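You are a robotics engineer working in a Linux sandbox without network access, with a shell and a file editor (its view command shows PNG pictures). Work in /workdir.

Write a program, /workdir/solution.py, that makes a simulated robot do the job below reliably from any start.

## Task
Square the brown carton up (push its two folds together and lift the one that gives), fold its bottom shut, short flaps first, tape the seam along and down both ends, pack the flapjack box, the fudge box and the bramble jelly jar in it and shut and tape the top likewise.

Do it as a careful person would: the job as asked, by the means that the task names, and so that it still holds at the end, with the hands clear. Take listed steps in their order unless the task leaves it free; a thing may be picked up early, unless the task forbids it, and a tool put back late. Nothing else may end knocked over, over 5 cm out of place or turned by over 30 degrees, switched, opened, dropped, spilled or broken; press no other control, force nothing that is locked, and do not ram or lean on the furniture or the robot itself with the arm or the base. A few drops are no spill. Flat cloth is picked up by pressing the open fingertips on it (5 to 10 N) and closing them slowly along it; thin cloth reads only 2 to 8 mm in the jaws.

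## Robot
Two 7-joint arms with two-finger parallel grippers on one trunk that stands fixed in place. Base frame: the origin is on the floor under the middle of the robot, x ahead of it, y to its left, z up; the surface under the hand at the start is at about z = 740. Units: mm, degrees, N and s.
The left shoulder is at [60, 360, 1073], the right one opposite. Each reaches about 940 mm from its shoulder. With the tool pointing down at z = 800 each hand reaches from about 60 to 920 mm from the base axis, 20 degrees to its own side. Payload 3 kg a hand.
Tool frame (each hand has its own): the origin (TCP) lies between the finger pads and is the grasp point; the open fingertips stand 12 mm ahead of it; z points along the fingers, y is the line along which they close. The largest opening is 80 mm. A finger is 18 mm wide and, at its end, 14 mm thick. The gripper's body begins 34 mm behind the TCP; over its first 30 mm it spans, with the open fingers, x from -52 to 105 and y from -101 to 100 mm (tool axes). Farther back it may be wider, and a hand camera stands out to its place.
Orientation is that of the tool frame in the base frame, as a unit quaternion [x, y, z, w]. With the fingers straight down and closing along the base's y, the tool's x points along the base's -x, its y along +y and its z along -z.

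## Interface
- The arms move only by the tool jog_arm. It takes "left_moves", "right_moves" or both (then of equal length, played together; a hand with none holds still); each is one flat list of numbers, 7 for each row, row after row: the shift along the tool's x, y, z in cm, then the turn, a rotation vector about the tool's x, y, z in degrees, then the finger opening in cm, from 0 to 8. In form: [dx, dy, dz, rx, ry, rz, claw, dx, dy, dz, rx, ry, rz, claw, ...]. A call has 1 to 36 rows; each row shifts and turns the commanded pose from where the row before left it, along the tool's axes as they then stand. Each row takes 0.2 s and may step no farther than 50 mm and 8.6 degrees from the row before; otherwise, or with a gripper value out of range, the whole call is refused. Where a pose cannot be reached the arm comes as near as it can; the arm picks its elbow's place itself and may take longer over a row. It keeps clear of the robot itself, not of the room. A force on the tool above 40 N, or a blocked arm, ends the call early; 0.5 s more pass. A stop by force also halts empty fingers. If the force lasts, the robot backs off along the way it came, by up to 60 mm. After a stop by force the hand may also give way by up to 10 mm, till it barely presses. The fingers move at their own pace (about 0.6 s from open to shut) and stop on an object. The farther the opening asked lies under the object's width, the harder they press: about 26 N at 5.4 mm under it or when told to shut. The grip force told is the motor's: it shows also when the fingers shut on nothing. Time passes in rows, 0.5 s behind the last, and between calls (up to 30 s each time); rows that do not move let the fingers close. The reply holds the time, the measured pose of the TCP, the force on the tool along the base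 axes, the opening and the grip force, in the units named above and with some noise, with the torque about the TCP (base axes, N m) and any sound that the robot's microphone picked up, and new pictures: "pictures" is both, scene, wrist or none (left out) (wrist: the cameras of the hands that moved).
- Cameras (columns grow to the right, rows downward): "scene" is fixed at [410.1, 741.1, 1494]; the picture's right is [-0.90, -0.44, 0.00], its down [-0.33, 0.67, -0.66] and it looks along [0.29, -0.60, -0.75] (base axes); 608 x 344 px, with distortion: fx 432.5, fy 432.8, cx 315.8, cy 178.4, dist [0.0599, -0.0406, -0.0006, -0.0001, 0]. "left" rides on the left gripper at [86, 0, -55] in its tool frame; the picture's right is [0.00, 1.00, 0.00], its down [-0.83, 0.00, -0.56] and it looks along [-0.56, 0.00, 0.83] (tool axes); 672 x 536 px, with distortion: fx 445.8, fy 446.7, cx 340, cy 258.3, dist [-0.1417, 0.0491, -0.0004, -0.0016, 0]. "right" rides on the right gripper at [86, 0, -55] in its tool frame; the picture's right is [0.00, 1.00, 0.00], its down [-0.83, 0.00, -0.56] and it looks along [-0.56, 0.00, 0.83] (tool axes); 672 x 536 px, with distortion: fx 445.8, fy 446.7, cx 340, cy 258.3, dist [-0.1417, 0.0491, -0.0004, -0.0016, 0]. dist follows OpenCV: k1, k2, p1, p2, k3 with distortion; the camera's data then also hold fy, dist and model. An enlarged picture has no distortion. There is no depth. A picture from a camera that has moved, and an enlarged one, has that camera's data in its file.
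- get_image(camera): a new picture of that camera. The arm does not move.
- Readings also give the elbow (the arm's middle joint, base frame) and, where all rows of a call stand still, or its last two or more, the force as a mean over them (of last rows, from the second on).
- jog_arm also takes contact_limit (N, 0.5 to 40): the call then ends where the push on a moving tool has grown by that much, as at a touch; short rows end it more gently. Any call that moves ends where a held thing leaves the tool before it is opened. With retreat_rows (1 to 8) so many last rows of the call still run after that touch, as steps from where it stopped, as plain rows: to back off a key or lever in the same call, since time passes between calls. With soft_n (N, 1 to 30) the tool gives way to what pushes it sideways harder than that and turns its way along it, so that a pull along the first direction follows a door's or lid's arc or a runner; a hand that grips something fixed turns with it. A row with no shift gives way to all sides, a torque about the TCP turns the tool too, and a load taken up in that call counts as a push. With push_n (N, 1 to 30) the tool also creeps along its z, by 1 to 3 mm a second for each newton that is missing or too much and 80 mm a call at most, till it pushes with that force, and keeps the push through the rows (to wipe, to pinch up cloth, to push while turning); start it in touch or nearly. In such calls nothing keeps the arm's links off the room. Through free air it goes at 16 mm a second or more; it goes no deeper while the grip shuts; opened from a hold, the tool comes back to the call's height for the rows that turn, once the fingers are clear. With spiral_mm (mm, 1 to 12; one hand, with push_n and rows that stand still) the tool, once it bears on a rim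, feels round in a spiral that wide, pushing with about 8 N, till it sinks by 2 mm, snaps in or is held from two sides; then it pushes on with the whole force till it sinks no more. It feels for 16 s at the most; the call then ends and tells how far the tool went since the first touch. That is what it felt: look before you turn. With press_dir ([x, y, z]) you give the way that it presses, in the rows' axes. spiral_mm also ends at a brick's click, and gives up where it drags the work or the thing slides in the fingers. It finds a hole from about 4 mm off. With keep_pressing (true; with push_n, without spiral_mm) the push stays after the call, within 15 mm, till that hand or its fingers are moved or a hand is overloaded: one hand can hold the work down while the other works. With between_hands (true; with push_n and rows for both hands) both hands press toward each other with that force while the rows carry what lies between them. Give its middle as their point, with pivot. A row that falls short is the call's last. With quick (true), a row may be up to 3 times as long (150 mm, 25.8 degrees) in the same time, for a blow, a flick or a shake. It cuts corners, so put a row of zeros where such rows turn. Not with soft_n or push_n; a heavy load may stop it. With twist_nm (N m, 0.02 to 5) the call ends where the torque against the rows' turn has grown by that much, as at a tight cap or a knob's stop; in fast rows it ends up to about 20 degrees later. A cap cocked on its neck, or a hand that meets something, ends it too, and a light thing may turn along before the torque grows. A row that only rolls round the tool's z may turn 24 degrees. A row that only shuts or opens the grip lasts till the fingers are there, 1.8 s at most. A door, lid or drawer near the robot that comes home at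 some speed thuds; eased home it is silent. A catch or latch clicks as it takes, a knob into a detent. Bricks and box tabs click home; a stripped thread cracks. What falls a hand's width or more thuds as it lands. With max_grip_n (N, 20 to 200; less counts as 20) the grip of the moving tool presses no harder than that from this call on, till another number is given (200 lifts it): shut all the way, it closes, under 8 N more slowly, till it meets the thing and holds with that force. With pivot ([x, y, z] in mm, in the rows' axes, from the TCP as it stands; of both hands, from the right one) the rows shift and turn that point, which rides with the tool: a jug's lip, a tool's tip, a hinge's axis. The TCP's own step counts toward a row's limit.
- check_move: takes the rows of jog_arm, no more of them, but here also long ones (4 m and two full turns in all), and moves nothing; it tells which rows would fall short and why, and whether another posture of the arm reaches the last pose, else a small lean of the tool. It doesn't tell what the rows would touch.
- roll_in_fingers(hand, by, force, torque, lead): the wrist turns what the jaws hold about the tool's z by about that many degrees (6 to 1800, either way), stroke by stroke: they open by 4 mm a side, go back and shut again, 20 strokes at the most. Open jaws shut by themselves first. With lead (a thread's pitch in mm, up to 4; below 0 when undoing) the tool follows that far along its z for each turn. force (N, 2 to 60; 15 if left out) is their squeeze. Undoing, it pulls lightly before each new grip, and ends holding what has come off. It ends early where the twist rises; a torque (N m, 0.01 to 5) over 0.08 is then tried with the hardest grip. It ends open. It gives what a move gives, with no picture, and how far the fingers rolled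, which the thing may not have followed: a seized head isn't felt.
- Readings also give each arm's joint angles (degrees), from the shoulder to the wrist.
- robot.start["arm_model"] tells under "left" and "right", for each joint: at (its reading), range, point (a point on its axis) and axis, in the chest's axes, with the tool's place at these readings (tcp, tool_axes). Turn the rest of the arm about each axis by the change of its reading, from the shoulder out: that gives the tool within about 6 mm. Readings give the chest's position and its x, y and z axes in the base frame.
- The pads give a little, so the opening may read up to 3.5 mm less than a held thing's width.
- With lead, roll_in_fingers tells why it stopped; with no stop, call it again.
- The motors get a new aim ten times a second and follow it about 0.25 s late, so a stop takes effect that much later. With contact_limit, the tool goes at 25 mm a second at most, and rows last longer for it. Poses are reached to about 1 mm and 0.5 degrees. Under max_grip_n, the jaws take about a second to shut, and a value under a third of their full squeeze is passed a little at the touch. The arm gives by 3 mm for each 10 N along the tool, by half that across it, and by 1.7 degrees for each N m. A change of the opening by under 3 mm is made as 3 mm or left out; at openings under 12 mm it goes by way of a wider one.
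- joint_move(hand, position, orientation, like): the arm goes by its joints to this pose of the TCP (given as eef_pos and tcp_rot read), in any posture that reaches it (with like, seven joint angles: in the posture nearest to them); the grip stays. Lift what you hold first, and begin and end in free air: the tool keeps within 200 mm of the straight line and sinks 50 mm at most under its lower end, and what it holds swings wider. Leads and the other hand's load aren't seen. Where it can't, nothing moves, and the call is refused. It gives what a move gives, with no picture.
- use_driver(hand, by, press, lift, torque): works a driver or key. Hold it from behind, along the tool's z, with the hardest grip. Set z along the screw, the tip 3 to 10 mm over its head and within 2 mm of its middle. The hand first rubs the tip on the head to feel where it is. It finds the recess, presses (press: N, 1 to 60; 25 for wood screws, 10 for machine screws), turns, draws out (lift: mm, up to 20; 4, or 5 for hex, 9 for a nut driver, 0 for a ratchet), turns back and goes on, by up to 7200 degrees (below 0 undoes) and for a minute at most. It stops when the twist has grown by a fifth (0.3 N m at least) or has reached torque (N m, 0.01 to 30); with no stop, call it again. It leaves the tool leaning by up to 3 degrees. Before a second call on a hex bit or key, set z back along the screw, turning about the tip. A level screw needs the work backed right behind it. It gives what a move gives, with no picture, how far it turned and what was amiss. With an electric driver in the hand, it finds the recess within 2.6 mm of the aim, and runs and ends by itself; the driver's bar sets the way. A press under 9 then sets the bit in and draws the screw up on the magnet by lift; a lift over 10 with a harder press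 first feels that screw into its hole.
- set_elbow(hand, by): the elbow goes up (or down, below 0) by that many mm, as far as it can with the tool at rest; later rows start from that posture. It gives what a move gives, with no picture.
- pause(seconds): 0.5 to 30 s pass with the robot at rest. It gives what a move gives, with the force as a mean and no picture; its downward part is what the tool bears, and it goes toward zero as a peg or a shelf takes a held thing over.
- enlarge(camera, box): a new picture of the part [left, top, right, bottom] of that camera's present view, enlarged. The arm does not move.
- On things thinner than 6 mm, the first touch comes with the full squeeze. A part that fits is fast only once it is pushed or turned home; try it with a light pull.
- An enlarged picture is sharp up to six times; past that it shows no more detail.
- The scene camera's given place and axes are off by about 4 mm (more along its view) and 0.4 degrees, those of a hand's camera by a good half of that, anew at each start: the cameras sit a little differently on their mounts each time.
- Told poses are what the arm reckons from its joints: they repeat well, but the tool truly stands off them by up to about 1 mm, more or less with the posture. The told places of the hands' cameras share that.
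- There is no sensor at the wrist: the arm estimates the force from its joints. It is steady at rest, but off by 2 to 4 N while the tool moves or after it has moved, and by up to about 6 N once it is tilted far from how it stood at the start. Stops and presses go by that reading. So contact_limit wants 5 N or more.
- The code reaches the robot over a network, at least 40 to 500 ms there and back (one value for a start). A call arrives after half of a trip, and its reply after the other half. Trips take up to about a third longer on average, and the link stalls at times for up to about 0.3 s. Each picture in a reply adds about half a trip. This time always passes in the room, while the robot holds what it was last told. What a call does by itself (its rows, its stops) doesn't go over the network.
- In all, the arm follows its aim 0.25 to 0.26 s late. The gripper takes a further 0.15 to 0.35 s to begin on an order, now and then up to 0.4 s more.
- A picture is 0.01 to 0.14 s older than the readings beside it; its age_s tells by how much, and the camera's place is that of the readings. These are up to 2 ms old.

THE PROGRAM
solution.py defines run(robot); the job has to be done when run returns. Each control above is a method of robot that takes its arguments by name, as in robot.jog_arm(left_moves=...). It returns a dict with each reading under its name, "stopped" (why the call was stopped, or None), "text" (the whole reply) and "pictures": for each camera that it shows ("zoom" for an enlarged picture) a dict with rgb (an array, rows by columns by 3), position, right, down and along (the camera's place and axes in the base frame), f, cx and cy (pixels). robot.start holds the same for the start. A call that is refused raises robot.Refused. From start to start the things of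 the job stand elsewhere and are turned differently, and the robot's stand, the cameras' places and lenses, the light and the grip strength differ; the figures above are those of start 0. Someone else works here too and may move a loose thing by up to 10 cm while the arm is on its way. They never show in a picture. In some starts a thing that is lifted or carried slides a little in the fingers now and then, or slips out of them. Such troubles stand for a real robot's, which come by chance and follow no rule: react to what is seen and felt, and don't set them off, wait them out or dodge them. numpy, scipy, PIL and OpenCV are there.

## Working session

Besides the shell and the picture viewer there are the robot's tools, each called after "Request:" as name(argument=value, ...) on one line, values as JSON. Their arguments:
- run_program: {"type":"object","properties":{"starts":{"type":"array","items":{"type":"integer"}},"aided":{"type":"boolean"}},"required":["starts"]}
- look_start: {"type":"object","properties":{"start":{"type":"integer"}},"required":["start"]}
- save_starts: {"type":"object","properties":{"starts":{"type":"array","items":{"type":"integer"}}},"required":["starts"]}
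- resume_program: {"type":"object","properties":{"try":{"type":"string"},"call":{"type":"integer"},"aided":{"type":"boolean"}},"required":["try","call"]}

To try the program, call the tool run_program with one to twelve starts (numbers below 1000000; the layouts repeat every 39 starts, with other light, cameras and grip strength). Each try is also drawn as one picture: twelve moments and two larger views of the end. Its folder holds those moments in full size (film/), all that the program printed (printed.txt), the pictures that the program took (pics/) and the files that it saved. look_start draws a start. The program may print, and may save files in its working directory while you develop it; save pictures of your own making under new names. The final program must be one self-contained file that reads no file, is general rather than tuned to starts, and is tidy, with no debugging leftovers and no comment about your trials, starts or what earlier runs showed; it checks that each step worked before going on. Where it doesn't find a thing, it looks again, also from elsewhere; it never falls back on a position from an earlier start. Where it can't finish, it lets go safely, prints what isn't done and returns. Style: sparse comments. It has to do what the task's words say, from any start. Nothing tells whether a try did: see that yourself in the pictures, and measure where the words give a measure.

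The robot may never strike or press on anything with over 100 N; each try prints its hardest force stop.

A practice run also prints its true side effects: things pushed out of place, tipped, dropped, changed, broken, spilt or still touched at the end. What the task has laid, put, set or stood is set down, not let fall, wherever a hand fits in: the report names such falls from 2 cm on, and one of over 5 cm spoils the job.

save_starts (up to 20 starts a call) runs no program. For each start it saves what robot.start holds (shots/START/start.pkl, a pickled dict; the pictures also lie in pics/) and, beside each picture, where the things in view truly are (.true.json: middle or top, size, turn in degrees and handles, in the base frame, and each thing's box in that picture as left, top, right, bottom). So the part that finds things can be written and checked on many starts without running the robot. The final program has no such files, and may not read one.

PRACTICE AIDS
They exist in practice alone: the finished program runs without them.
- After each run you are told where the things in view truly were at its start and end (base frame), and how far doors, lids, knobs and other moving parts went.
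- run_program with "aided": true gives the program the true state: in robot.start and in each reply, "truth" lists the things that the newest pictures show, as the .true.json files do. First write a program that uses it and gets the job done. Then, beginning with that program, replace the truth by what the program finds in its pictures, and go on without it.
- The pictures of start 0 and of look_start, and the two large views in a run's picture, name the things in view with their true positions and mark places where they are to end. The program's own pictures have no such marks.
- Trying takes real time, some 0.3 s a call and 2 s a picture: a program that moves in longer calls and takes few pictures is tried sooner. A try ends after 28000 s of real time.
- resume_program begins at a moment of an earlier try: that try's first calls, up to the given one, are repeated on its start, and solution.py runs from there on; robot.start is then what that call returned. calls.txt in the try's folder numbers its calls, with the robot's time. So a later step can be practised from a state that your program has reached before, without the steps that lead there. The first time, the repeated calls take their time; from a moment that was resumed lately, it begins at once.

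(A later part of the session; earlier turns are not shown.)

```bash
cd /workdir; cat src/50_job*
```

```text
# Fingers down, camera to the hand's own side.
OUTWARD = {h: facing(-Z, SIDE[h] * Y) for h in HANDS}
# From the fingertips' edge on the side away from the camera, and on its side, to the TCP.
FROM_EDGE, FROM_CAMERA_EDGE = shift(9, 0, -12), shift(-9, 0, -12)
CARRY_LEVEL = BOARD_LEVEL + 260
TABLE_LOW, TABLE_HIGH = (-200, -450, -800), (900, 460, -BOARD_SIZE[2])
FOOTPRINT = Box(ORIGIN, (-135, -84, 0), (135, 84, 60)).points(20)
PITCHES = [(-65,), (-80,), (-48,)]
SLIDING_STYLES = list(itertools.product((0, -35, 35), (False, True)))
OPEN_TIPS, SHUT_TIPS = [(-9, 0, 12), (9, 0, 12)], corners((-9, -14, 12), (9, 14, 12))

# The tape gun: its roller from its pose, and the hand from the roller.
ROLLER, ROLLER_RADIUS = shift(141.5, -50.5, Gun.height), 12
GRIP = shift(-177, 33.5, 3) @ turn(Y, 193)
TAPE_DEPTHS = {'far': 7.5, 'seam': 6, 'near': 7, 'blade': 7}
GUN_BALLS = [(*apply(inv(ROLLER @ GRIP), (x, y, Gun.height)), r) for x, y, r in (
    *[(35 + 26 * cos(a), 10 + 26 * sin(a), 35) for a in range(0, 360, 60)], (133, -45, 30), (95, -30, 35), (-100, -17, 20), (-135, -17, 20))]


def leaning(h, angle):
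    """Fingers down and inward, the wrist leaning to the hand's own side."""
    return turn(X, -SIDE[h] * angle) @ OUTWARD[h]


def viewing(target, bearing, slope, distance):
    """The hand whose camera sees the target from that bearing, `slope` degrees off the vertical."""
    return shift(target) @ turn(Z, bearing) @ turn(Y, slope) @ shift(0, 0, distance) @ turn(X, 180) @ turn(Y, 34) @ shift(-86, 0, 55)


def on_flap(frame, h, angle, r, gap, R, tips=OPEN_TIPS, half=WIDTH, wall=LONG_WALL, inside=False):
    """The hand, turned like R, with its tips on the flap of its own side, r from the crease."""
    along, normal = vec(0, -SIDE[h] * sin(angle), cos(angle)), vec(0, SIDE[h] * cos(angle), sin(angle))
    point = vec(0, SIDE[h] * half, wall) + r * along + (-gap if inside else gap + CARD) * normal
    tips, normal = apply(R, tips), -normal if inside else normal
    return frame @ shift(point - tips.mean(0) - normal * ((tips - tips.mean(0)) @ normal).min()) @ R


def both(make, *values):
    return {h: [make(h, *np.atleast_1d(v)) for v in values] for h in HANDS}


def part(plan, first, last=None):
    return {h: path[first:last] for h, path in plan.items()}


def in_turns(legs):
    """One plan from legs that the hands make one after the other."""
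    plan = {h: [next(path[0] for hand, path in legs if hand == h)] for h in HANDS[::-1]}
    for hand, path in legs:
        for h in HANDS:
            plan[h] += path if h == hand else plan[h][-1:] * len(path)
    return plan


def squaring_plan(flat, goal, inward, stretch):
    """The right hand is a stop at its fold. The left lifts the other fold and takes it past square.
    The hands in `inward` begin leaning over the carton, clear of what stands beside it; `stretch` tilts the left for reach."""
    def fold(h, angle, squeeze=0, lift=0):
        frame = blend(flat, goal @ shift(0, WIDTH, 0), np.interp(angle, [6, 70], [0, 1])) @ shift(0, 0, lift)
        first = -20 * (h in inward)
        if h == 'right':
            lean = np.interp(angle, [13, 33, 86], [first, 0, 36])
            y = -2 * WIDTH - CARD * sin(angle) + squeeze + min(lean, 0) / 10
            return frame @ shift(0, y, 2 + 18 * sin(max(lean, 0))) @ leaning(h, lean) @ FROM_EDGE
        # The near finger pushes the fold; the far one steps on to the upper wall and takes over.
        lean = np.interp(angle, [6, 28], [first, 0])
        tilt = np.interp(angle, [54, 68, 78, 86, 110], [stretch, 15, 15, 7.5, 0])
        depth = np.interp(angle, [13, 54, 64, 78, 86, 110, 132], [5 - 7 * sin(stretch), 5, 9, 9, 12, 3, 2])
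        yaw = np.interp(angle, [68, 78], [0, -20])
        y, z = 2 * LENGTH * cos(angle) + CARD * sin(min(angle, 90)) - lean / 10, 2 * CARD + 2 * LENGTH * sin(angle)
        return frame @ shift(-30, y - squeeze, z - depth) @ turn(Z, yaw) @ turn(Y, -tilt) @ leaning(h, lean) @ shift(9, 30, -12)

    steps = [(0, 10), (6, 10), (13, 6), (28, 3), (42, 2), (54, 2), (61, 1), (68, 1), (73, 1), (78, 1), 86]
    plan = both(fold, (0, -7, 110), (0, -7, 20), (0, -7), *steps)
    plan['left'] += [fold('left', a) for a in (93, 101, 110, 118, 125, 132)]
    plan['left'] += [fold('left', *a) for a in ((90, -2, 12), (88, -30, 30), (88, -130, 60))]
    plan['right'] += [fold('right', 86, -15, 10), fold('right', 86, -120, 230)]
    return plan


def tipping_path(carton, here, there, h, pitch):
    """Level fingers squeeze the long walls and tip the carton away by 90 degrees."""
    ends = [LONG_WALL + (CARD if flaps == SHUT else FLAP) for flaps in (carton.down, carton.up)]
    hull = corners((-LENGTH - CARD, 0, -ends[0]), (LENGTH + CARD, 0, ends[1]))
    start, x, z = (90, -30, 20) if carton.lying else (0, -60, 30)

    def hold(t, lift, gap, up=0):
        height = lift - apply(turn(Y, start + 90 * t), hull)[:, 2].min()
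        return (blend(here, there, t) @ shift(0, 0, height + up) @ turn(Y, 90 * t) @ shift(x, SIDE[h] * (WIDTH + CARD + gap), z)
                @ turn(Y, pitch) @ leaning(h, 77) @ turn(Z, 180) @ FROM_CAMERA_EDGE)

    turning = [(t, 8, -6) for t in np.linspace(0, 1, 10)]
    return [hold(*a) for a in ((0, 0, 50, 150), (0, 0, 22), (0, 0, -6), *turning, (1, 0, -6), (1, 0, 8), (1, 0, 30, 25), (1, 0, 50, 150))]


def sliding_path(carton, there, h, pitch, camera_up):
    R = turn(Y, pitch) @ (leaning(h, 55) @ turn(Z, 180) @ FROM_CAMERA_EDGE if camera_up else leaning(h, 45) @ FROM_EDGE)
    return [blend(carton.pose, there, t) @ shift(0, SIDE[h] * (WIDTH + CARD + gap), carton.height + 15 + up) @ R
            for t, gap, up in ((0, 60, 100), (0, 18, 0), (0, -2, 0), (.5, -2, 0), (1, -2, 0), (1, 15, 0), (1, 60, 100))]


def spreading_plan(frame):
    def press(h, angle, gap=0, lift=0):
        return shift(0, 0, lift) @ on_flap(frame, h, -angle, 58, gap, leaning(h, 18), inside=True)

    return both(press, (0, 14, 110), (0, 14), *range(0, 106, 15), 80, 60, 40, (30, 10, 90))


def short_flaps_plan(frame):
    def press(h, angle, gap=0, lift=0):
        R = turn(Z, -76) @ leaning(h, 22) @ turn(Z, 180)
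        r = np.interp(angle, [0, 45, 90, 120], [64, 52, 42, 48])
        return shift(0, 0, lift) @ on_flap(frame @ turn(Z, 90), h, angle, r, gap, R, SHUT_TIPS, LENGTH, SHORT_WALL)

    return both(press, (0, 18, 60), (0, 18), *np.linspace(0, 120, 11), 100, 80, 60, 30, (0, 18, 60))


def long_flaps_plan(frame):
    def press(h, angle, gap=0, lift=0):
        lean = np.interp(angle, [-20, 0, 30, 60], [-8, 0, 28, 42])
        if angle > 0:
            return shift(0, 0, lift) @ on_flap(frame, h, angle, np.interp(angle, [30, 90], [68, 54]), gap, leaning(h, lean))
        # A push under a splayed flap would lift the carton, so the fingers' sides take its edge.
        edge = vec(0, SIDE[h] * (WIDTH + gap - FLAP * sin(angle) + CARD * cos(angle)), LONG_WALL + FLAP * cos(angle) + lift)
        return frame @ shift(edge) @ leaning(h, lean) @ shift(9, 0, np.interp(angle, [-70, 0], [1, 9]))

    return both(press, (-75, 22, 110), (-75, 22), *range(-75, 76, 15), 95, 75, 60, 45, (30, 8), (30, 70, 70))


def pinning_legs(frame):
    """The left fingers keep the short flaps down till the first long flap is over them."""
    pins = [frame @ shift(0, 60, SHORT_WALL + CARD + 12 + z) @ OUTWARD['left'] for z in (80, 50, -21)]
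    return [('left', pins), ('right', long_flaps_plan(frame)['right'][:-5]), ('left', pins[::-1])]


def taping_legs(frame, depths=TAPE_DEPTHS):
    """The strip starts on the far wall and ends on the near one, the roller aimed so deep into each face.
    The left hand keeps the carton down."""
    end, top = LENGTH + CARD + ROLLER_RADIUS, LONG_WALL + CARD + ROLLER_RADIUS
    far, seam, near, blade = depths.values()

    def roller(*steps):
        return 'right', [frame @ shift(x, 0, z) @ turn(Y, -tilt) @ facing(-Y, -Z) @ GRIP for x, z, tilt in steps]

    def astride(z, y=0):
        return frame @ shift(-65, y, LONG_WALL + CARD + z) @ turn(Y, -25) @ facing(-Z, -X) @ FROM_CAMERA_EDGE

    def beside(z, y=58):
        return frame @ shift(-10, y, LONG_WALL + CARD + z) @ leaning('left', 40) @ FROM_CAMERA_EDGE

    return {'above': ('left', [astride(95), astride(60)]),
            'hold': ('left', [astride(-6)]),
            'come': roller((end + 30, 150, -20), (end + 16, 14, -37)),
            'far': roller((end - far, 13, -37)),
            'up': roller((end - far, 46, -37)),
            'over': roller((end + 1, 56, -34), (end + 4, top + 8, -24), (end - 17, top + 8, -5), (end - 19, top - seam, -3)),
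            'begin': roller((45, top - seam, 3)),
            'aside': ('left', [astride(45), astride(60, 110), beside(45, 110), beside(15)]),
            'steady': ('left', [beside(-6)]),
            'along': roller((0, top - seam, 10), (30 - end, top - seam, 20), (14 - end, top - seam, 28)),
            'round': roller((-7 - end, top - 3, 50), (-8 - end, 45, 64)),
            'near': roller((near - end, 45, 64)),
            'down': roller((near - end, 13, 64)),
            'cut': roller((near - 2 - end, 13, 52), (near - 4 - end, 13, 53 - 2 * blade)),
            'off': roller((-20 - end, 17, 53 - 2 * blade)),
            'let go': ('left', [beside(15), beside(110, 150)]),
            'leave': roller((-25 - end, 110, 20))}


def gun_path(place, skew=0):
    """The hand on its way down to the gun's handle, leaning by `skew` away from the wall."""
    return [place @ shift(0, min(z, 55) * sin(skew), z) @ ROLLER @ GRIP @ turn(X, skew) for z in (260, 200, 55, 25, 0)]


def picking_path(good, hold):
    T = good.middle(good.pose, good.form) @ hold
    home = shift(-40, 0, 0)
    return [raised(home @ T @ shift(0, 0, -60), CARRY_LEVEL - 60), T @ shift(0, 0, -40), T, shift(0, 0, 50) @ T, raised(home @ T, CARRY_LEVEL)]


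class Job:
    def __init__(self, robot):
        self.bot = Bot(robot)
        self.board, self.flat, self.carton, self.gun = Board(), Flat(), Carton(), Gun()
        self.goods = [Good('flapjack box', 'green', 115, 50, 40), Good('fudge box', 'pink', 85, 48, 36),
                      Jar('bramble jelly jar', 'red', 52, 52, 63).lies(False)]
        self.about = [self.flat, self.gun, *self.goods]
        self.eyes, self.missed, self.laid = Eyes(self.bot, self.board), [], False
        self.work = self.gun_place = self.held = None

    def furniture(self):
        B = self.board.pose
        return [Box(B, (-355, -2000, -800), (2000, -443, 2000)), Box(B, (-2000, -2000, -800), (2000, -620, 2000)),
                Box(B, TABLE_LOW, TABLE_HIGH), Box(B, (-1500, 470, -800), (20, 2000, 28)),
                Box(B, (-440, 590, 0), (-120, 920, 180)), Box(B, (480, -500, 0), (900, 500, 850)),
                Box(ORIGIN, (-185, -485, 0), (215, 485, 745)), Box(ORIGIN, (-180, -30, 0), (-118, 30, 2000))]

    def solids(self, *but):
        leaflet = Box(self.board.pose @ shift(203, 0, -12) @ turn(Y, -55), (0, -100, -200), (325, 450, 0))
        return [leaflet] + [solid for thing in self.about if thing not in but for solid in thing.solids()]

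    def ease(self, plan, opening, *but):
        return self.bot.ease(plan, dict.fromkeys(HANDS, opening), self.furniture(), self.solids(*but))

    def pairings(self, path, styles, opening, *but):
        """Each hand has its own best styles of a path. Gives how well the best pair goes, and pairs to try."""
        ranks = []
        for h in HANDS:
            scores = []
            for style in styles:
                scores.append(self.ease({h: path(h, *style)}, opening, *but))
                if scores[-1] > .75:
                    break
            ranks.append((max(scores), [styles[i] for i in np.argsort(scores)[::-1][:2]]))
        return min(score for score, _ in ranks), list(itertools.product(*[best for _, best in ranks]))

    def ready(self, plans, opening=None, thing=None, moves=False, again=True):
        grip = opening if isinstance(opening, dict) else dict.fromkeys(HANDS if opening is not None else (), opening)
        own = thing.solids() if thing else []
        try:
            return self.bot.ready(plans, grip, self.furniture(), self.solids(thing), *(((), own) if moves else (own, ())), .1 * again)
        except NoWay:
            if not again:
                raise
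        self.rest(*HANDS)
        return self.ready(plans, opening, thing, moves, False)

    def rest(self, *hands):
        for h in hands:
            shoulder = self.bot.arm[h].shoulder
            x, y, _ = self.board.pose[:3, 3] - shoulder
            ahead = planar(*shoulder[:2], np.degrees(np.arctan2(y, x)), BOARD_LEVEL + 340)
            self.ready([{h: [ahead @ turn(Z, SIDE[h] * aside) @ planar(400, 0, -SIDE[h] * yaw) @ facing(-Z, -X)]}
                        for aside in (45, 30, 15, 0) for yaw in (0, 60)], again=False)

    def view_of(self, h, target, bearings, slopes, distance):
        """The view of a hand's camera from the first of these places that it gets to, as a list that may be empty."""
        try:
            self.ready([{h: [viewing(target, bearing, slope, distance)]} for bearing in bearings for slope in slopes], 80)
        except (NoWay, Stopped):
            return []
        return [self.eyes.view(h)]

    def views_of(self, thing, number, target=None):
        """Another number gives other views."""
        target, views = thing.pose[:3, 3] + thing.height * Z if target is None else target, []
        for h in thing.watchers:
            if not self.bot.load[h] and not (views and isinstance(thing, Good)):
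                bearings = np.roll([125, 160, 90, 195, 60], -number) * SIDE[h] + yaw_of(self.board.pose)
                views += self.view_of(h, target, bearings, thing.slopes, thing.range * (1 + .1 * number))
        return views

    def find(self, thing, views, centre, reach):
        covers = [solid for good in self.goods[:2] if good in self.about for solid in good.solids()]
        return bool(views) and self.eyes.find(thing, views, centre, reach, covers)

    def sees(self, thing):
        views = []
        for number in range(3):
            views += self.views_of(thing, number)
            if self.find(thing, views, thing.pose, [120 + 60 * number] * 2):
                return True
        return False

    def locate(self, thing):
        if not self.sees(thing):
            raise Trouble('the %s is not to be seen' % thing.name)

    def confirm(self, thing):
        """Looks from where the hands are."""
        hands = [h for h in HANDS if apart(self.bot.aim[h], thing.pose, 0) < 300 and (h == 'left' or self.gun in self.about)]
        return not hands or self.eyes.unmoved(thing, [self.eyes.view(h) for h in hands])

    def expect(self, fault, *state):
        """Looks whether the carton has come into this state."""
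        carton, before = self.carton, copy.copy(self.carton)
        carton.becomes(*state)
        stayed = self.eyes.stayed(carton, before) if self.sees(carton) else np.ones(5, bool)
        if stayed.any():
            form = np.where(stayed, before.form, carton.form)
< truncated lines 282-557 >
...Trouble('the fingers did not get the %s' % thing.name)
        self.about.remove(thing)
        bot.holds(h, thing.solids(), balls)
        self.held = h, thing, [*lift[::-1], bot.aim[h]]
        bot.go(h, *lift, step=25)
        self.note('%s %.1f %.1f' % (thing.name, bot.width(h), bot.now[h + '_grasp_force']))
        self.feel_load(width)

    def feel_load(self, width):
        if self.bot.width(self.held[0]) < width - 10:
            raise Dropped('the %s slipped out of the fingers' % self.held[1].name)

    def set_down(self, path):
        """Lowers what is held along the path, lets go and draws the hand back."""
        bot, h = self.bot, self.held[0]
        bot.go(h, *path[1:-1], step=30)
        bot.go(h, path[-1], step=8)
        self.note('down')
        bot.go(h, path[-1], grip=bot.width(h) + (23 if self.held[1] is self.gun else 14))
        bot.wait(.5)
        bot.holds(h)
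        self.held = None
        bot.go(h, *path[-2::-1], step=30)

    def put_back(self):
        h, thing, path = self.held
        self.ready([{h: path}])
        self.set_down(path)
        self.about.append(thing)
        self.note('put back')

    def take_gun(self):
        """A gun that lies too near the wall for an upright hand is taken aslant and laid a little farther off first."""
        bot, gun = self.bot, self.gun
        for _ in range(3):
            self.locate(gun)
            skew = next((a for a in (0, 12) if self.ease({'right': gun_path(gun.pose, a)}, 45, gun) > .2), 24)
            path = self.approach(gun, lambda: {'right': gun_path(gun.pose, skew)[1:]}, 45, lead=1)['right']
            if self.gun_place is None:
                self.gun_place = gun.pose @ shift(0, 1.3 * skew, 0)
            bot.go('right', *path[1:], grip=45, step=20)
            self.grasp(gun, 'right', [path[2], shift(0, 0, 60) @ path[0]], 22, GUN_BALLS)
            gun.pose, self.held = self.gun_place, ('right', gun, gun_path(self.gun_place))
            if not skew:
                return
            self.put_back()
        raise Trouble('the tape gun is out of reach')

    def return_gun(self):
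        if not self.held:
            self.locate(self.gun)
            if apart(self.gun.pose, self.gun_place, 1.5) > 30:
                self.take_gun()
        if self.held:
            self.put_back()
        self.gun_place = None

    def lay_tape(self):
        """True if the tape was heard to unwind on every face and to be cut. Where it is not heard, the gun presses harder."""
        bot, carton = self.bot, self.carton
        self.approach(carton, lambda: in_turns(taping_legs(carton.frame).values()), {'left': 80})
        self.feel_load(22)
        paces = {'above': 45, 'come': 30, 'far': 5, 'aside': 30, 'along': 10, 'near': 4, 'off': 20, 'let go': 40, 'leave': 30}
        faces = {'far': 'far', 'up': 'far', 'begin': 'seam', 'along': 'seam', 'near': 'near', 'down': 'near', 'cut': 'blade'}
        depths, whole = dict(TAPE_DEPTHS), True
        legs = partial(taping_legs, carton.frame, depths)
        for name in legs():
            h, path = legs()[name]
            bot.go(h, *path, grip={'above': 80, 'aside': 70}.get(name), step=paces.get(name, 8), swing=5 if h == 'right' else 8)
            while name in faces and ('snap' if name == 'cut' else 'rip') not in bot.now.get('heard', ''):
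                if depths[faces[name]] >= 13:
                    whole = False
                    break
                depths[faces[name]] += 2
                self.note('deeper')
                bot.go(h, legs()[name][1][-1])
            self.feel_load(22)
            self.note(name)
        return whole

    def tape(self):
        carton = self.carton
        if not self.laid:
            if self.taping_ease(carton.frame, carton, self.gun) < .3:
                place = self.best_place(carton.pose, self.taping_eases)
                if apart(place, carton.pose) > 8:
                    self.slide(place)
            self.take_gun()
            self.laid = self.lay_tape()
        self.return_gun()
        whole, self.laid = self.laid, False
        self.expect('the tape does not hold the flaps', SHUT)
        self.note('taped')
        if not (whole and self.eyes.taped(carton)):
            raise Trouble('the tape does not lie along the seam and down both ends')

    def handling_ease(self, good, h, path):
        opening = good.size[1] + 14
        tops = [*self.board.solids(), Box(self.board.pose, TABLE_LOW, TABLE_HIGH)]
        return self.ease({h: path}, opening, good) if margin(hand_points(opening), path, tops) > 3 else 0

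    def picks(self, good, holds, hands):
        """The holds and hands with which the good is easy to take, the best first."""
        found = []
        for hold, h in itertools.product(holds, hands):
            path = picking_path(good, hold)
            again = any(np.abs(path[2] - T).max() < 8 and np.linalg.norm(rotvec(path[2], T)) < .1 for T in self.missed)
            found.append((min(self.handling_ease(good, h, path), .16 if again else 1), hold, h))
            if sum(score > .6 for score, *_ in found) == 3:
                break
        return [pick for score, *pick in sorted(found, key=lambda f: -min(f[0], .6)) if score > .15]

    def carry(self, good, picks, places):
        """Takes the good by one of the picks and lets it go at the end of one of the paths that `places` gives for that hold."""
        (h, path), = self.approach(good, lambda hold, h: {h: picking_path(good, hold)}, good.size[1] + 14, picks, lead=1).items()
        hold = inv(good.middle(good.pose, good.form)) @ path[2]
        self.missed.append(path[2])
        self.bot.go(h, *path[1:3], step=15)
        self.grasp(good, h, path[3:], good.size[1])
        self.missed.pop()
        path = self.approach(self.about[0], lambda k: {h: places(hold)[k]}, None, [(k,) for k in range(len(places(hold)))])[h]
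        self.feel_load(good.size[1])
        self.set_down(path)
        T = path[-1] @ inv(hold)
        good.pose, good.form = planar(*T[:2, 3], yaw_of(T), BOARD_LEVEL), (0, 0, T[2, 3] - good.height - BOARD_LEVEL)
        self.note('placed')

    def packing_holds(self, good):
        if isinstance(good, Jar):
            return [] if good.lying else [planar(0, 0, a, good.height - 5) @ facing(-Z, -X) for a in (0, -45, 45, -90, 90, 180)]
        return [planar(x, 0, a, good.height - 6) @ turn(Y, -20) @ facing(-Z, X) for x in (0, -12, 12) for a in (180, 0)]

    def packing_paths(self, good, hold=None):
        """The boxes go one on the other in the middle, the only place where the hand fits in; the jar stands beside them."""
        flapjack, fudge, jar = self.goods
        floor = self.carton.frame @ shift(0, 0, -LONG_WALL)
        if good is jar:
            ends = [[floor @ shift(x, 0, z) @ facing(-Z, -X) for x, z in ((53, 100), (57, 72.5))]]
        else:
            level, hold = good.height + (flapjack.size[2] if good is fudge else 0), self.packing_holds(good)[1]
            ends = [[floor @ planar(x, 5 * side, 90 * side, level + z) @ hold for x, z in ((0, 25), (-6, 2))] for side in (1, -1)]
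        return [[raised(end[0], CARRY_LEVEL)] + end for end in ends]

    @contextlib.contextmanager
    def foreseeing(self):
        """Within this, the carton is taken to stand at the place of work, ready to be packed."""
        real, self.carton = (self.about[0], self.carton), Carton()
        self.about[0], self.carton.pose = self.carton, self.work
        self.carton.becomes(SPREAD, SHUT)
        try:
            yield
        finally:
            self.about[0], self.carton = real

    def free_spot(self, good, hold, h, hands):
        """A path that stands the good on a free spot where one of the hands can take it for packing."""
        sample = type(good)(good.name, good.colours[0], *good.size)
        with self.foreseeing():
            near = self.carton.solids() + [Box(self.work, FOOTPRINT.min(0) - 15, FOOTPRINT.max(0) + 15)]
        near += self.solids(good)
        spots = [self.board.pose @ shift(v, u, 0) for v in range(-130, 131, 65) for u in range(-180, 361, 45)]
        rooms = [margin([(0, 0, 5), (0, 0, 150)], [T], near) for T in spots]
        for k, yaw in itertools.product(np.argsort(rooms)[:-17:-1], range(0, 360, 45)):
            sample.pose = spots[k] @ turn(Z, yaw)
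            T = sample.pose @ shift(0, 0, good.height + 1.5) @ hold
            path = [raised(T, CARRY_LEVEL), shift(0, 0, 30) @ T, T]
            if margin(sample.solids()[0].points(15), [ORIGIN], near) > 18 and self.handling_ease(good, h, path) > .4:
                with self.foreseeing():
                    if any(self.handling_ease(good, hand, picking_path(sample, grip)) > .3
                           for hand in hands for grip in self.packing_holds(sample)[:2]):
                        return path

    def set_aside(self, good, hands):
        """Stands the good upright where it is easier to take. False if it cannot be."""
        if good.lying:
            holds = [shift(0, 0, z) @ turn(Y, -tilt) @ shift(0, 0, 8) @ facing(-Z, X) for tilt, z in ((62, 0), (68, 2), (73, 4), (77, 8))]
        elif isinstance(good, Jar):
            holds = [planar(0, 0, a, good.height - 12) @ turn(Y, tilt) @ facing(-Z, X) for tilt in (0, -25, -45) for a in range(0, 360, 45)]
        else:
            holds = [planar(x * good.size[0], 0, a, good.height - 10) @ turn(X, skew) @ turn(Y, tilt) @ facing(-Z, X)
                     for skew in (0, 10, -10, 20, -20) for x in (0, -.25, .25) for tilt in (0, -25, -45) for a in (0, 180)]
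        for pick in self.picks(good, holds, HANDS):
            path = self.free_spot(good, *pick, hands)
            if path:
                self.carry(good, [pick], lambda hold: [path])
                self.about.append(good)
                self.locate(good)
                return True
        return False

    def packers(self, good):
        return [h for h in HANDS if any(self.ease({h: path}, 50, self.carton, *self.goods) > .15 for path in self.packing_paths(good))]

    def make_room(self):
        """Goods that are in the carton's way, or could not be taken from beside its spread flaps, are set aside."""
        for good in self.goods:
            room = margin(FOOTPRINT, [self.work], good.solids())
            if room < 170:
                with self.foreseeing():
                    hands = self.packers(good)
                    blocked = room < 20 or not (good.lying or self.picks(good, self.packing_holds(good), hands))
                self.bot.note('room', good.name, round(room), hands, blocked)
                if blocked:
                    self.locate(good)
                    self.set_aside(good, hands)

    def put_in(self, good):
        hands = self.packers(good)
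        self.locate(good)
        for _ in range(3):
            picks = self.picks(good, self.packing_holds(good), hands)
            if picks:
                return self.carry(good, picks, partial(self.packing_paths, good))
            # Either the good itself is set aside, or what stands in the way.
            near = sorted((other for other in self.goods if other in self.about), key=lambda other: apart(other.pose, good.pose, 0))
            if not any(self.set_aside(other, hands) for other in near[:2]):
                break
        raise Trouble('the %s is out of reach' % good.name)

    def pack(self, good):
        carton, eyes = self.carton, self.eyes
        if good in self.about:
            self.put_in(good)
        hands = sorted(HANDS, key=lambda h: apart(self.bot.aim[h], carton.pose, 0))
        if eyes.shows(good, carton, [eyes.view(hands[0])]):
            return
        for h in hands:
            if eyes.shows(good, carton, self.view_of(h, carton.frame[:3, 3], vec(125, 160, 90) * SIDE[h] + yaw_of(carton.pose), (20, 30), 330)):
                return
        self.about.append(good)
        raise Trouble('the %s does not show in the carton' % good.name)

    def recover(self, trouble):
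        """Takes the hands off the work; what one of them still holds is put back."""
        bot = self.bot
        if self.held and (isinstance(trouble, Dropped) or bot.width(self.held[0]) < 10):
            h, thing, path = self.held
            thing.pose = shift(*(bot.aim[h] - path[-1])[:2, 3], 0) @ thing.pose
            if thing is self.gun or min(solid.distance(thing.pose[:3, 3] + 20 * Z) for solid in self.carton.solids()) > 0:
                self.about.append(thing)
            bot.holds(h)
            bot.opening[h], self.held = 80, None
        for h in HANDS:
            with contextlib.suppress(Trouble):
                back = bot.aim[h] @ shift(0, 0, -20)
                bot.go(h, back, raised(back, max(back[2, 3], min(back[2, 3] + 120, CARRY_LEVEL + 40))), step=20)
        if self.held:
            self.put_back()

    def let_go(self):
        """Lowers what is held till it touches, and leaves it there."""
        bot, h = self.bot, self.held[0]
        with contextlib.suppress(Stopped):
            bot.go(h, raised(bot.aim[h], BOARD_LEVEL), step=12, contact_limit=8)
        bot.go(h, bot.aim[h], shift(0, 0, 150) @ bot.aim[h], grip=80, step=10)
        bot.holds(h)

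    @contextlib.contextmanager
    def trying(self):
        """For moves that must not be made twice: if one goes wrong they end, and the look that follows tells what came of them."""
        try:
            yield
        except Trouble as trouble:
            self.note('TROUBLE (trying) %s' % trouble)
            self.recover(trouble)

    def persist(self, step):
        for tries_left in (2, 1, 0):
            try:
                return step()
            except Trouble as trouble:
                self.note('TROUBLE %s' % trouble)
                self.recover(trouble)
                if not tries_left:
                    raise

    def do(self):
        closing = [self.fold_short_flaps, self.fold_long_flaps]
        stages = [('square the carton up', [self.survey, self.choose_station, self.make_room, self.square_up]),
                  ('fold the bottom shut', [self.tip_over, self.spread_long_flaps, *closing]), ('tape the bottom', [self.tape]),
                  ('turn the carton over', [self.tip_over, self.tip_over, self.make_room, self.spread_long_flaps]),
                  *[('pack the ' + good.name, [partial(self.pack, good)]) for good in self.goods],
                  ('fold the top shut', closing), ('tape the top', [self.tape])]
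        try:
            while stages:
                for step in stages[0][1]:
                    self.persist(step)
                del stages[0]
        except (Trouble, self.bot.robot.Refused) as trouble:
            print('Stopped: %s. Not done: %s.' % (trouble, ', '.join(name for name, _ in stages)))
        with contextlib.suppress(Trouble, self.bot.robot.Refused):
            if self.held:
                self.let_go()
            if self.board.pose is not None:
                self.rest(*HANDS)


def run(robot):
    Job(robot).do()
```

```bash
cd /workdir; sed -n 275,562p src/50_job.py
```

```text
    def expect(self, fault, *state):
        """Looks whether the carton has come into this state."""
        carton, before = self.carton, copy.copy(self.carton)
        carton.becomes(*state)
        stayed = self.eyes.stayed(carton, before) if self.sees(carton) else np.ones(5, bool)
        if stayed.any():
            form = np.where(stayed, before.form, carton.form)
            carton.becomes(before.up, before.down, before.lying)
            carton.form = form
            raise Trouble(fault)

    def find_board(self):
        """The flat carton is found first; it tells the cameras' casts and where to seek the board."""
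        bot, eyes, flat = self.bot, self.eyes, self.flat
        views, scene = [eyes.view(h, bot.robot.start) for h in HANDS], eyes.view('scene', bot.robot.start)
        seeds = [planar(x, y, yaw, BOARD_LEVEL) for x in range(350, 900, 80) for y in range(-700, 700, 80) for yaw in range(-60, 61, 30)]
        for twist in (40, -80, 40, None):
            fits = []
            for warmth in (.07, -.07, 0):
                for h in HANDS:
                    eyes.cameras[h].cast = np.float32([warmth, -warmth])
                fits.append(Finder(flat, views).find(seeds, self.board))
            if any(fits):
                break
            if twist is None:
                raise Trouble('the flat carton is not to be seen')
            bot.move({h: [shift(0, 0, 30) @ bot.aim[h] @ turn(Z, twist)] for h in HANDS})
            views += [eyes.view(h) for h in HANDS]
        flat.pose = max(filter(None, fits), key=lambda found: found.count).pose
        balance(views + [scene], flat)
        self.board.pose = Finder(self.board, views + [scene], flat.solids()).search(self.board.seeds(flat.pose, (100, 200)), (), 50)[1]
        return views

    def survey(self):
        """Finds everything, and from several views of board and carton how the hands' cameras sit."""
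        board, flat = self.board, self.flat
        first, views = self.find_board(), []
        for h in HANDS:
            bearings = vec(125, 160, 90, 195, 60) * SIDE[h] + yaw_of(board.pose)
            for target, order, distance in ((flat.pose[:3, 3], 0, 450), (flat.pose[:3, 3], 2, 450), (apply(board.pose, 300 * SIDE[h] * Y), 1, 380)):
                views += self.view_of(h, target, np.roll(bearings, -order), flat.slopes, distance)
        balance(first + views, board)
        if not self.find(flat, views, flat.pose, (120, 120)):
            self.locate(flat)
        finder = Finder(board, first + views, flat.solids())
        guesses = [(finder, finder.search([board.pose], (), 30)[1], (), ()), (Finder(flat, flat.views), flat.pose, (), ())]
        fits = fit(guesses, cameras=[self.eyes.cameras[h] for h in HANDS], reaches=(12, 8, 5, 4, 3))
        if not fits[0].sure:
            raise Trouble('the packing board is not to be seen')
        board.pose, flat.pose = (found.pose for found in fits)
        self.note('survey %.2f %.2f' % (fits[0].share, fits[1].share))
        for thing in self.about[1:]:
            for v, u in ((0, 300), (0, -300), (100, 380), (0, 0), (None, None)):
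                if self.find(thing, views, board.pose, (240, 500)):
                    break
                if u is None:
                    raise Trouble('the %s is not to be seen' % thing.name)
                views = views[-6:] + self.views_of(thing, 2, apply(board.pose, (v, u, 0)))

    def approach(self, thing, make, opening, options=((),), moves=False, lead=0):
        """Goes to the start of the plan that `make` gives for one of the options, and `lead` steps on,
        and looks from there whether the thing is still in its place."""
        doubted = None
        for _ in range(4):
            plans = [make(*option) for option in options]
            k = self.ready(plans, opening, thing, moves)
            if lead:
                self.bot.move(part(plans[k], 1, 1 + lead), step=30)
            if (doubted is not None and apart(doubted, thing.pose, 1) < 4) or self.confirm(thing):
                return make(*options[k])
            if lead:
                self.bot.move(part(plans[k], 0, 1))
            doubted = thing.pose
            self.locate(thing)
        raise Trouble('the %s does not stay in its place' % thing.name)

    def approach_both(self, path, styles, opening):
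        options = self.pairings(path, styles, opening, self.carton)[1]
        return self.approach(self.carton, lambda *pair: {h: path(h, *s) for h, s in zip(HANDS, pair)}, opening, options, True)

    def taping_ease(self, frame, *but):
        self.bot.holds('right', balls=GUN_BALLS)
        ease = self.ease(in_turns(taping_legs(frame).values()), 22, *but)
        self.bot.holds('right')
        return ease

    def taping_eases(self, place):
        carton = self.carton
        yield margin(FOOTPRINT, [carton.pose, place], self.solids(carton)) / 20
        yield self.taping_ease(place @ shift(0, 0, carton.height), carton, self.gun)
        yield 2 * self.pairings(partial(sliding_path, carton, place), SLIDING_STYLES, 80, carton)[0]

    def working_eases(self, place):
        bottom, top = (place @ shift(0, 0, LONG_WALL + z) for z in (FLAP, CARD))
        yield np.interp(margin(FOOTPRINT, [place], self.solids(self.flat, *self.goods)), [5, 40], [0, 1])
        yield np.interp(margin(FOOTPRINT, [place], self.solids(self.flat)), [-30, 30, 50, 75], [.1, .4, .45, 1])
        yield self.taping_ease(top, *self.about)
        yield self.taping_ease(bottom, self.flat, self.gun)
        for lying in (False, True):
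            sample = Carton()
            sample.becomes(SHUT, OPEN, lying)
            yield self.pairings(partial(tipping_path, sample, place, place), PITCHES, 40, self.flat)[0]
        for frame in (bottom, top):
            yield self.ease(in_turns(pinning_legs(frame)), 80, self.flat)
            yield 3 * self.ease(short_flaps_plan(frame), 0, self.flat)

    def best_place(self, likely, eases):
        """The place on the board whose least ease is greatest; the farther the search goes from the likely one, the less will do."""
        board, best = self.board.pose, (0, None)
        places = [board @ planar(v, u, yaw) for v in (-35, -60, -82, -104) for u in (115, *range(-20, 251, 30)) for yaw in range(-36, 61, 6)]
        for count, place in enumerate(sorted(places, key=partial(apart, likely))):
            score = 1
            for ease in eases(place):
                score = min(score, ease)
                if score <= best[0]:
                    break
            else:
                best = score, place
                self.bot.note('station', ii(apply(inv(board), place[:3, 3])), round(yaw_of(inv(board) @ place)), count, '%.2f' % score)
            if best[0] > max(.1, .65 - count / 120):
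                break
        if not best[0]:
            raise Trouble('there is no place on the board where both arms can work')
        return best[1]

    def choose_station(self):
        """The place where both arms can do all the work on the carton."""
        board, slant = self.board.pose, -yaw_of(self.board.pose)
        v = np.interp(np.linalg.norm(board[:2, 3]), [590, 690], [-35, -82]) - slant / 2
        self.work = self.best_place(board @ planar(v, 10 + 2.3 * slant, 1.4 * slant - 20), self.working_eases)

    def choose_squaring(self):
        """Where the flat carton must lie to be squared up, where it then ends, and which hands lean inward."""
        board, flat, near, best = self.board.pose, self.flat.pose, self.solids(self.flat), (0,)
        outline, tube = self.flat.parts(ORIGIN, ())[0].points(20), corners((-130, -84, 10), (130, 84, 40))
        v0, u0 = apply(inv(board), flat[:3, 3])[:2]
        v1, u1 = apply(inv(board), self.work[:3, 3])[:2]
        for stretch, v, u in itertools.product((0, 15), (v0, -20, -75), (u0, -18, -33, 0, -48)):
            start = board @ planar(v, u, yaw_of(inv(board) @ flat))
            way = margin(outline, [blend(flat, start, .3), start], near) / 5 if apart(flat, start) > 1 else 1
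            for goal in (board @ planar(v1, u1, 0), board @ planar(-120, 115, 0)):
                for inward in ((), ('left',), ('right',), HANDS):
                    plan = squaring_plan(start, goal, inward, stretch)
                    score = min(way, margin(tube, [goal], near) / 10, self.bot.freedom(plan, dict.fromkeys(HANDS, 60), [], near))
                    if score > .55:
                        break
                if score > best[0]:
                    best = max(best, (min(score, self.ease(plan, 60, self.flat)), start, goal, inward, stretch), key=lambda b: b[0])
                    self.bot.note('squaring', round(v), round(u), ii(apply(inv(board), goal[:3, 3])), inward, stretch, '%.2f %.2f' % (score, best[0]))
                if best[0] > .55:
                    return best[1:]
        if not best[0]:
            raise Trouble('there is no room to square the carton up')
        return best[1:]

    def drag_flat(self, there):
        def make(yaw, h):
            here, press = self.flat.pose, planar(0, LENGTH - WIDTH, yaw, 12) @ facing(-Z, -X)
            return {h: [shift(0, 0, z) @ T @ press for T, z in ((here, 150), (here, 25), (here, 4), (there, 4), (there, 150))]}

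        (h, path), = self.approach(self.flat, make, 80, list(itertools.product((0, 60, -60), HANDS))).items()
        self.bot.go(h, path[1], grip=80)
        self.bot.go(h, path[2], step=7)
        self.note('pressed')
        self.bot.go(h, path[3], step=10)
        self.bot.go(h, path[4])
        self.flat.pose = there
        self.locate(self.flat)

    def square_up(self):
        bot = self.bot
        for attempt in range(3):
            start, *style = self.choose_squaring()
            if apart(start, self.flat.pose) > 4:
                self.drag_flat(start)
            else:
                break
        plan = self.approach(self.flat, lambda: squaring_plan(self.flat.pose, *style), 60)
        with self.trying():
            bot.move(part(plan, 1, 3), dict.fromkeys(HANDS, 60), step=25)
            self.note('tare')
            bot.move(part(plan, 3, 5), step=5)
            self.note('lift')
            bot.move(part(plan, 5, 14), step=12, swing=4, leeway=8)
            self.note('open')
            bot.go('right', *plan['right'][14:], step=30, leeway=40)
            bot.go('left', *plan['left'][14:20], step=12, leeway=15)
            self.note('over')
            bot.wait(14)
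            bot.go('left', *plan['left'][18:13:-1], *plan['left'][20:], step=20, leeway=40)
        self.about[0], self.carton.pose = self.carton, style[0]
        self.carton.becomes(OPEN, OPEN, lying=True)
        if not self.sees(self.carton) or abs(self.carton.form[0]) > 15:
            self.about[0] = self.flat
            self.locate(self.flat)
            raise Trouble('the carton did not square up')
        self.note('squared')

    def slide(self, there):
        bot = self.bot
        plan = self.approach_both(partial(sliding_path, self.carton, there), SLIDING_STYLES, 80)
        bot.move(part(plan, 1, 2), dict.fromkeys(HANDS, 80), step=30)
        bot.move(part(plan, 2, 6), step=8, swing=4)
        bot.move(part(plan, 6), step=35)
        self.carton.pose = there
        self.locate(self.carton)
        self.note('slid')

    def tip_over(self):
        bot, carton = self.bot, self.carton

        def path(h, pitch):
            return tipping_path(carton, carton.pose, self.work, h, pitch)

        if apart(carton.pose, self.work) > 20 and self.pairings(path, PITCHES, 40, carton)[0] < .3:
            self.slide(self.work)
        plan = self.approach_both(path, PITCHES, 40)
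        with self.trying():
            bot.move(part(plan, 1, 2), dict.fromkeys(HANDS, 40), step=30)
            self.note('tare')
            bot.move(part(plan, 2, 3), step=8)
            self.note('squeezed')
            bot.move(part(plan, 3, -4), step=20, swing=5, leeway=5)
            self.note('turned')
            bot.move(part(plan, -4, -2), step=5, leeway=5)
            bot.move(part(plan, -2), step=35, leeway=40)
        carton.pose = self.work
        self.expect('the carton did not tip over', *((carton.down, carton.up) if carton.lying else (carton.up, carton.down, True)))
        self.note('tipped')

    def spread_long_flaps(self):
        bot, carton = self.bot, self.carton
        if apart(carton.pose, self.work) > 20:
            self.slide(self.work)
        plan = self.approach(carton, lambda: spreading_plan(carton.frame), 60)
        bot.move(part(plan, 1, 2), dict.fromkeys(HANDS, 60), step=25)
        bot.move(part(plan, 2, -4), step=12)
        bot.wait(3)
        bot.move(part(plan, -4), step=25)
        self.expect('the long flaps did not stay spread', SPREAD)
        self.note('spread')

    def fold_short_flaps(self):
        """Each flap is bent past shut and held, so that it stays low."""
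        bot, carton = self.bot, self.carton
        plan = self.approach(carton, lambda: short_flaps_plan(carton.frame), 0)
        bot.move(part(plan, 1, 2), dict.fromkeys(HANDS, 0), step=20)
        bot.move(part(plan, 2, -5), step=12, leeway=15)
        self.note('short')
        bot.wait(4)
        bot.move(part(plan, -5), step=25)
        self.expect('the short flaps did not stay folded', TUCKED)
        self.note('rest')

    def fold_long_flaps(self):
        bot, carton = self.bot, self.carton
        self.approach(carton, lambda: in_turns(pinning_legs(carton.frame)), {'left': 80, 'right': 60})
        pins, plan = pinning_legs(carton.frame)[0][1], long_flaps_plan(carton.frame)
        if max(carton.form[1::2]) > 20:
            pins = pins[:1] * 3
        bot.go('left', *pins[1:], grip=80, step=15)
        self.note('pinned')
        for h in HANDS[::-1]:
            if h == 'left':
                carton.form = (*carton.form[:3], AJAR[0], carton.form[4])
                bot.go(h, pins[1], pins[0])
                self.ready([{h: plan[h]}], 60, carton, again=False)
            bot.go(h, *plan[h][1:3], grip=60, step=30)
            bot.go(h, *plan[h][3:-5], step=12)
            self.note('long')
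        bot.wait(3)
        bot.move(part(plan, -5), step=25)
        self.expect('the long flaps did not stay folded', AJAR)
        self.note('rest')

    def grasp(self, thing, h, lift, width, balls=()):
        """Shuts the fingers on the thing and lifts it."""
        bot = self.bot
        bot.go(h, bot.aim[h], grip=0)
        bot.wait(1)
        if abs(bot.width(h) - width) > 7:
            bot.go(h, bot.aim[h], lift[0], grip=width + 24, step=10)
            raise Trouble('the fingers did not get the %s' % thing.name)
        self.about.remove(thing)
        bot.holds(h, thing.solids(), balls)
        self.held = h, thing, [*lift[::-1], bot.aim[h]]
        bot.go(h, *lift, step=25)
        self.note('%s %.1f %.1f' % (thing.name, bot.width(h), bot.now[h + '_grasp_force']))
```

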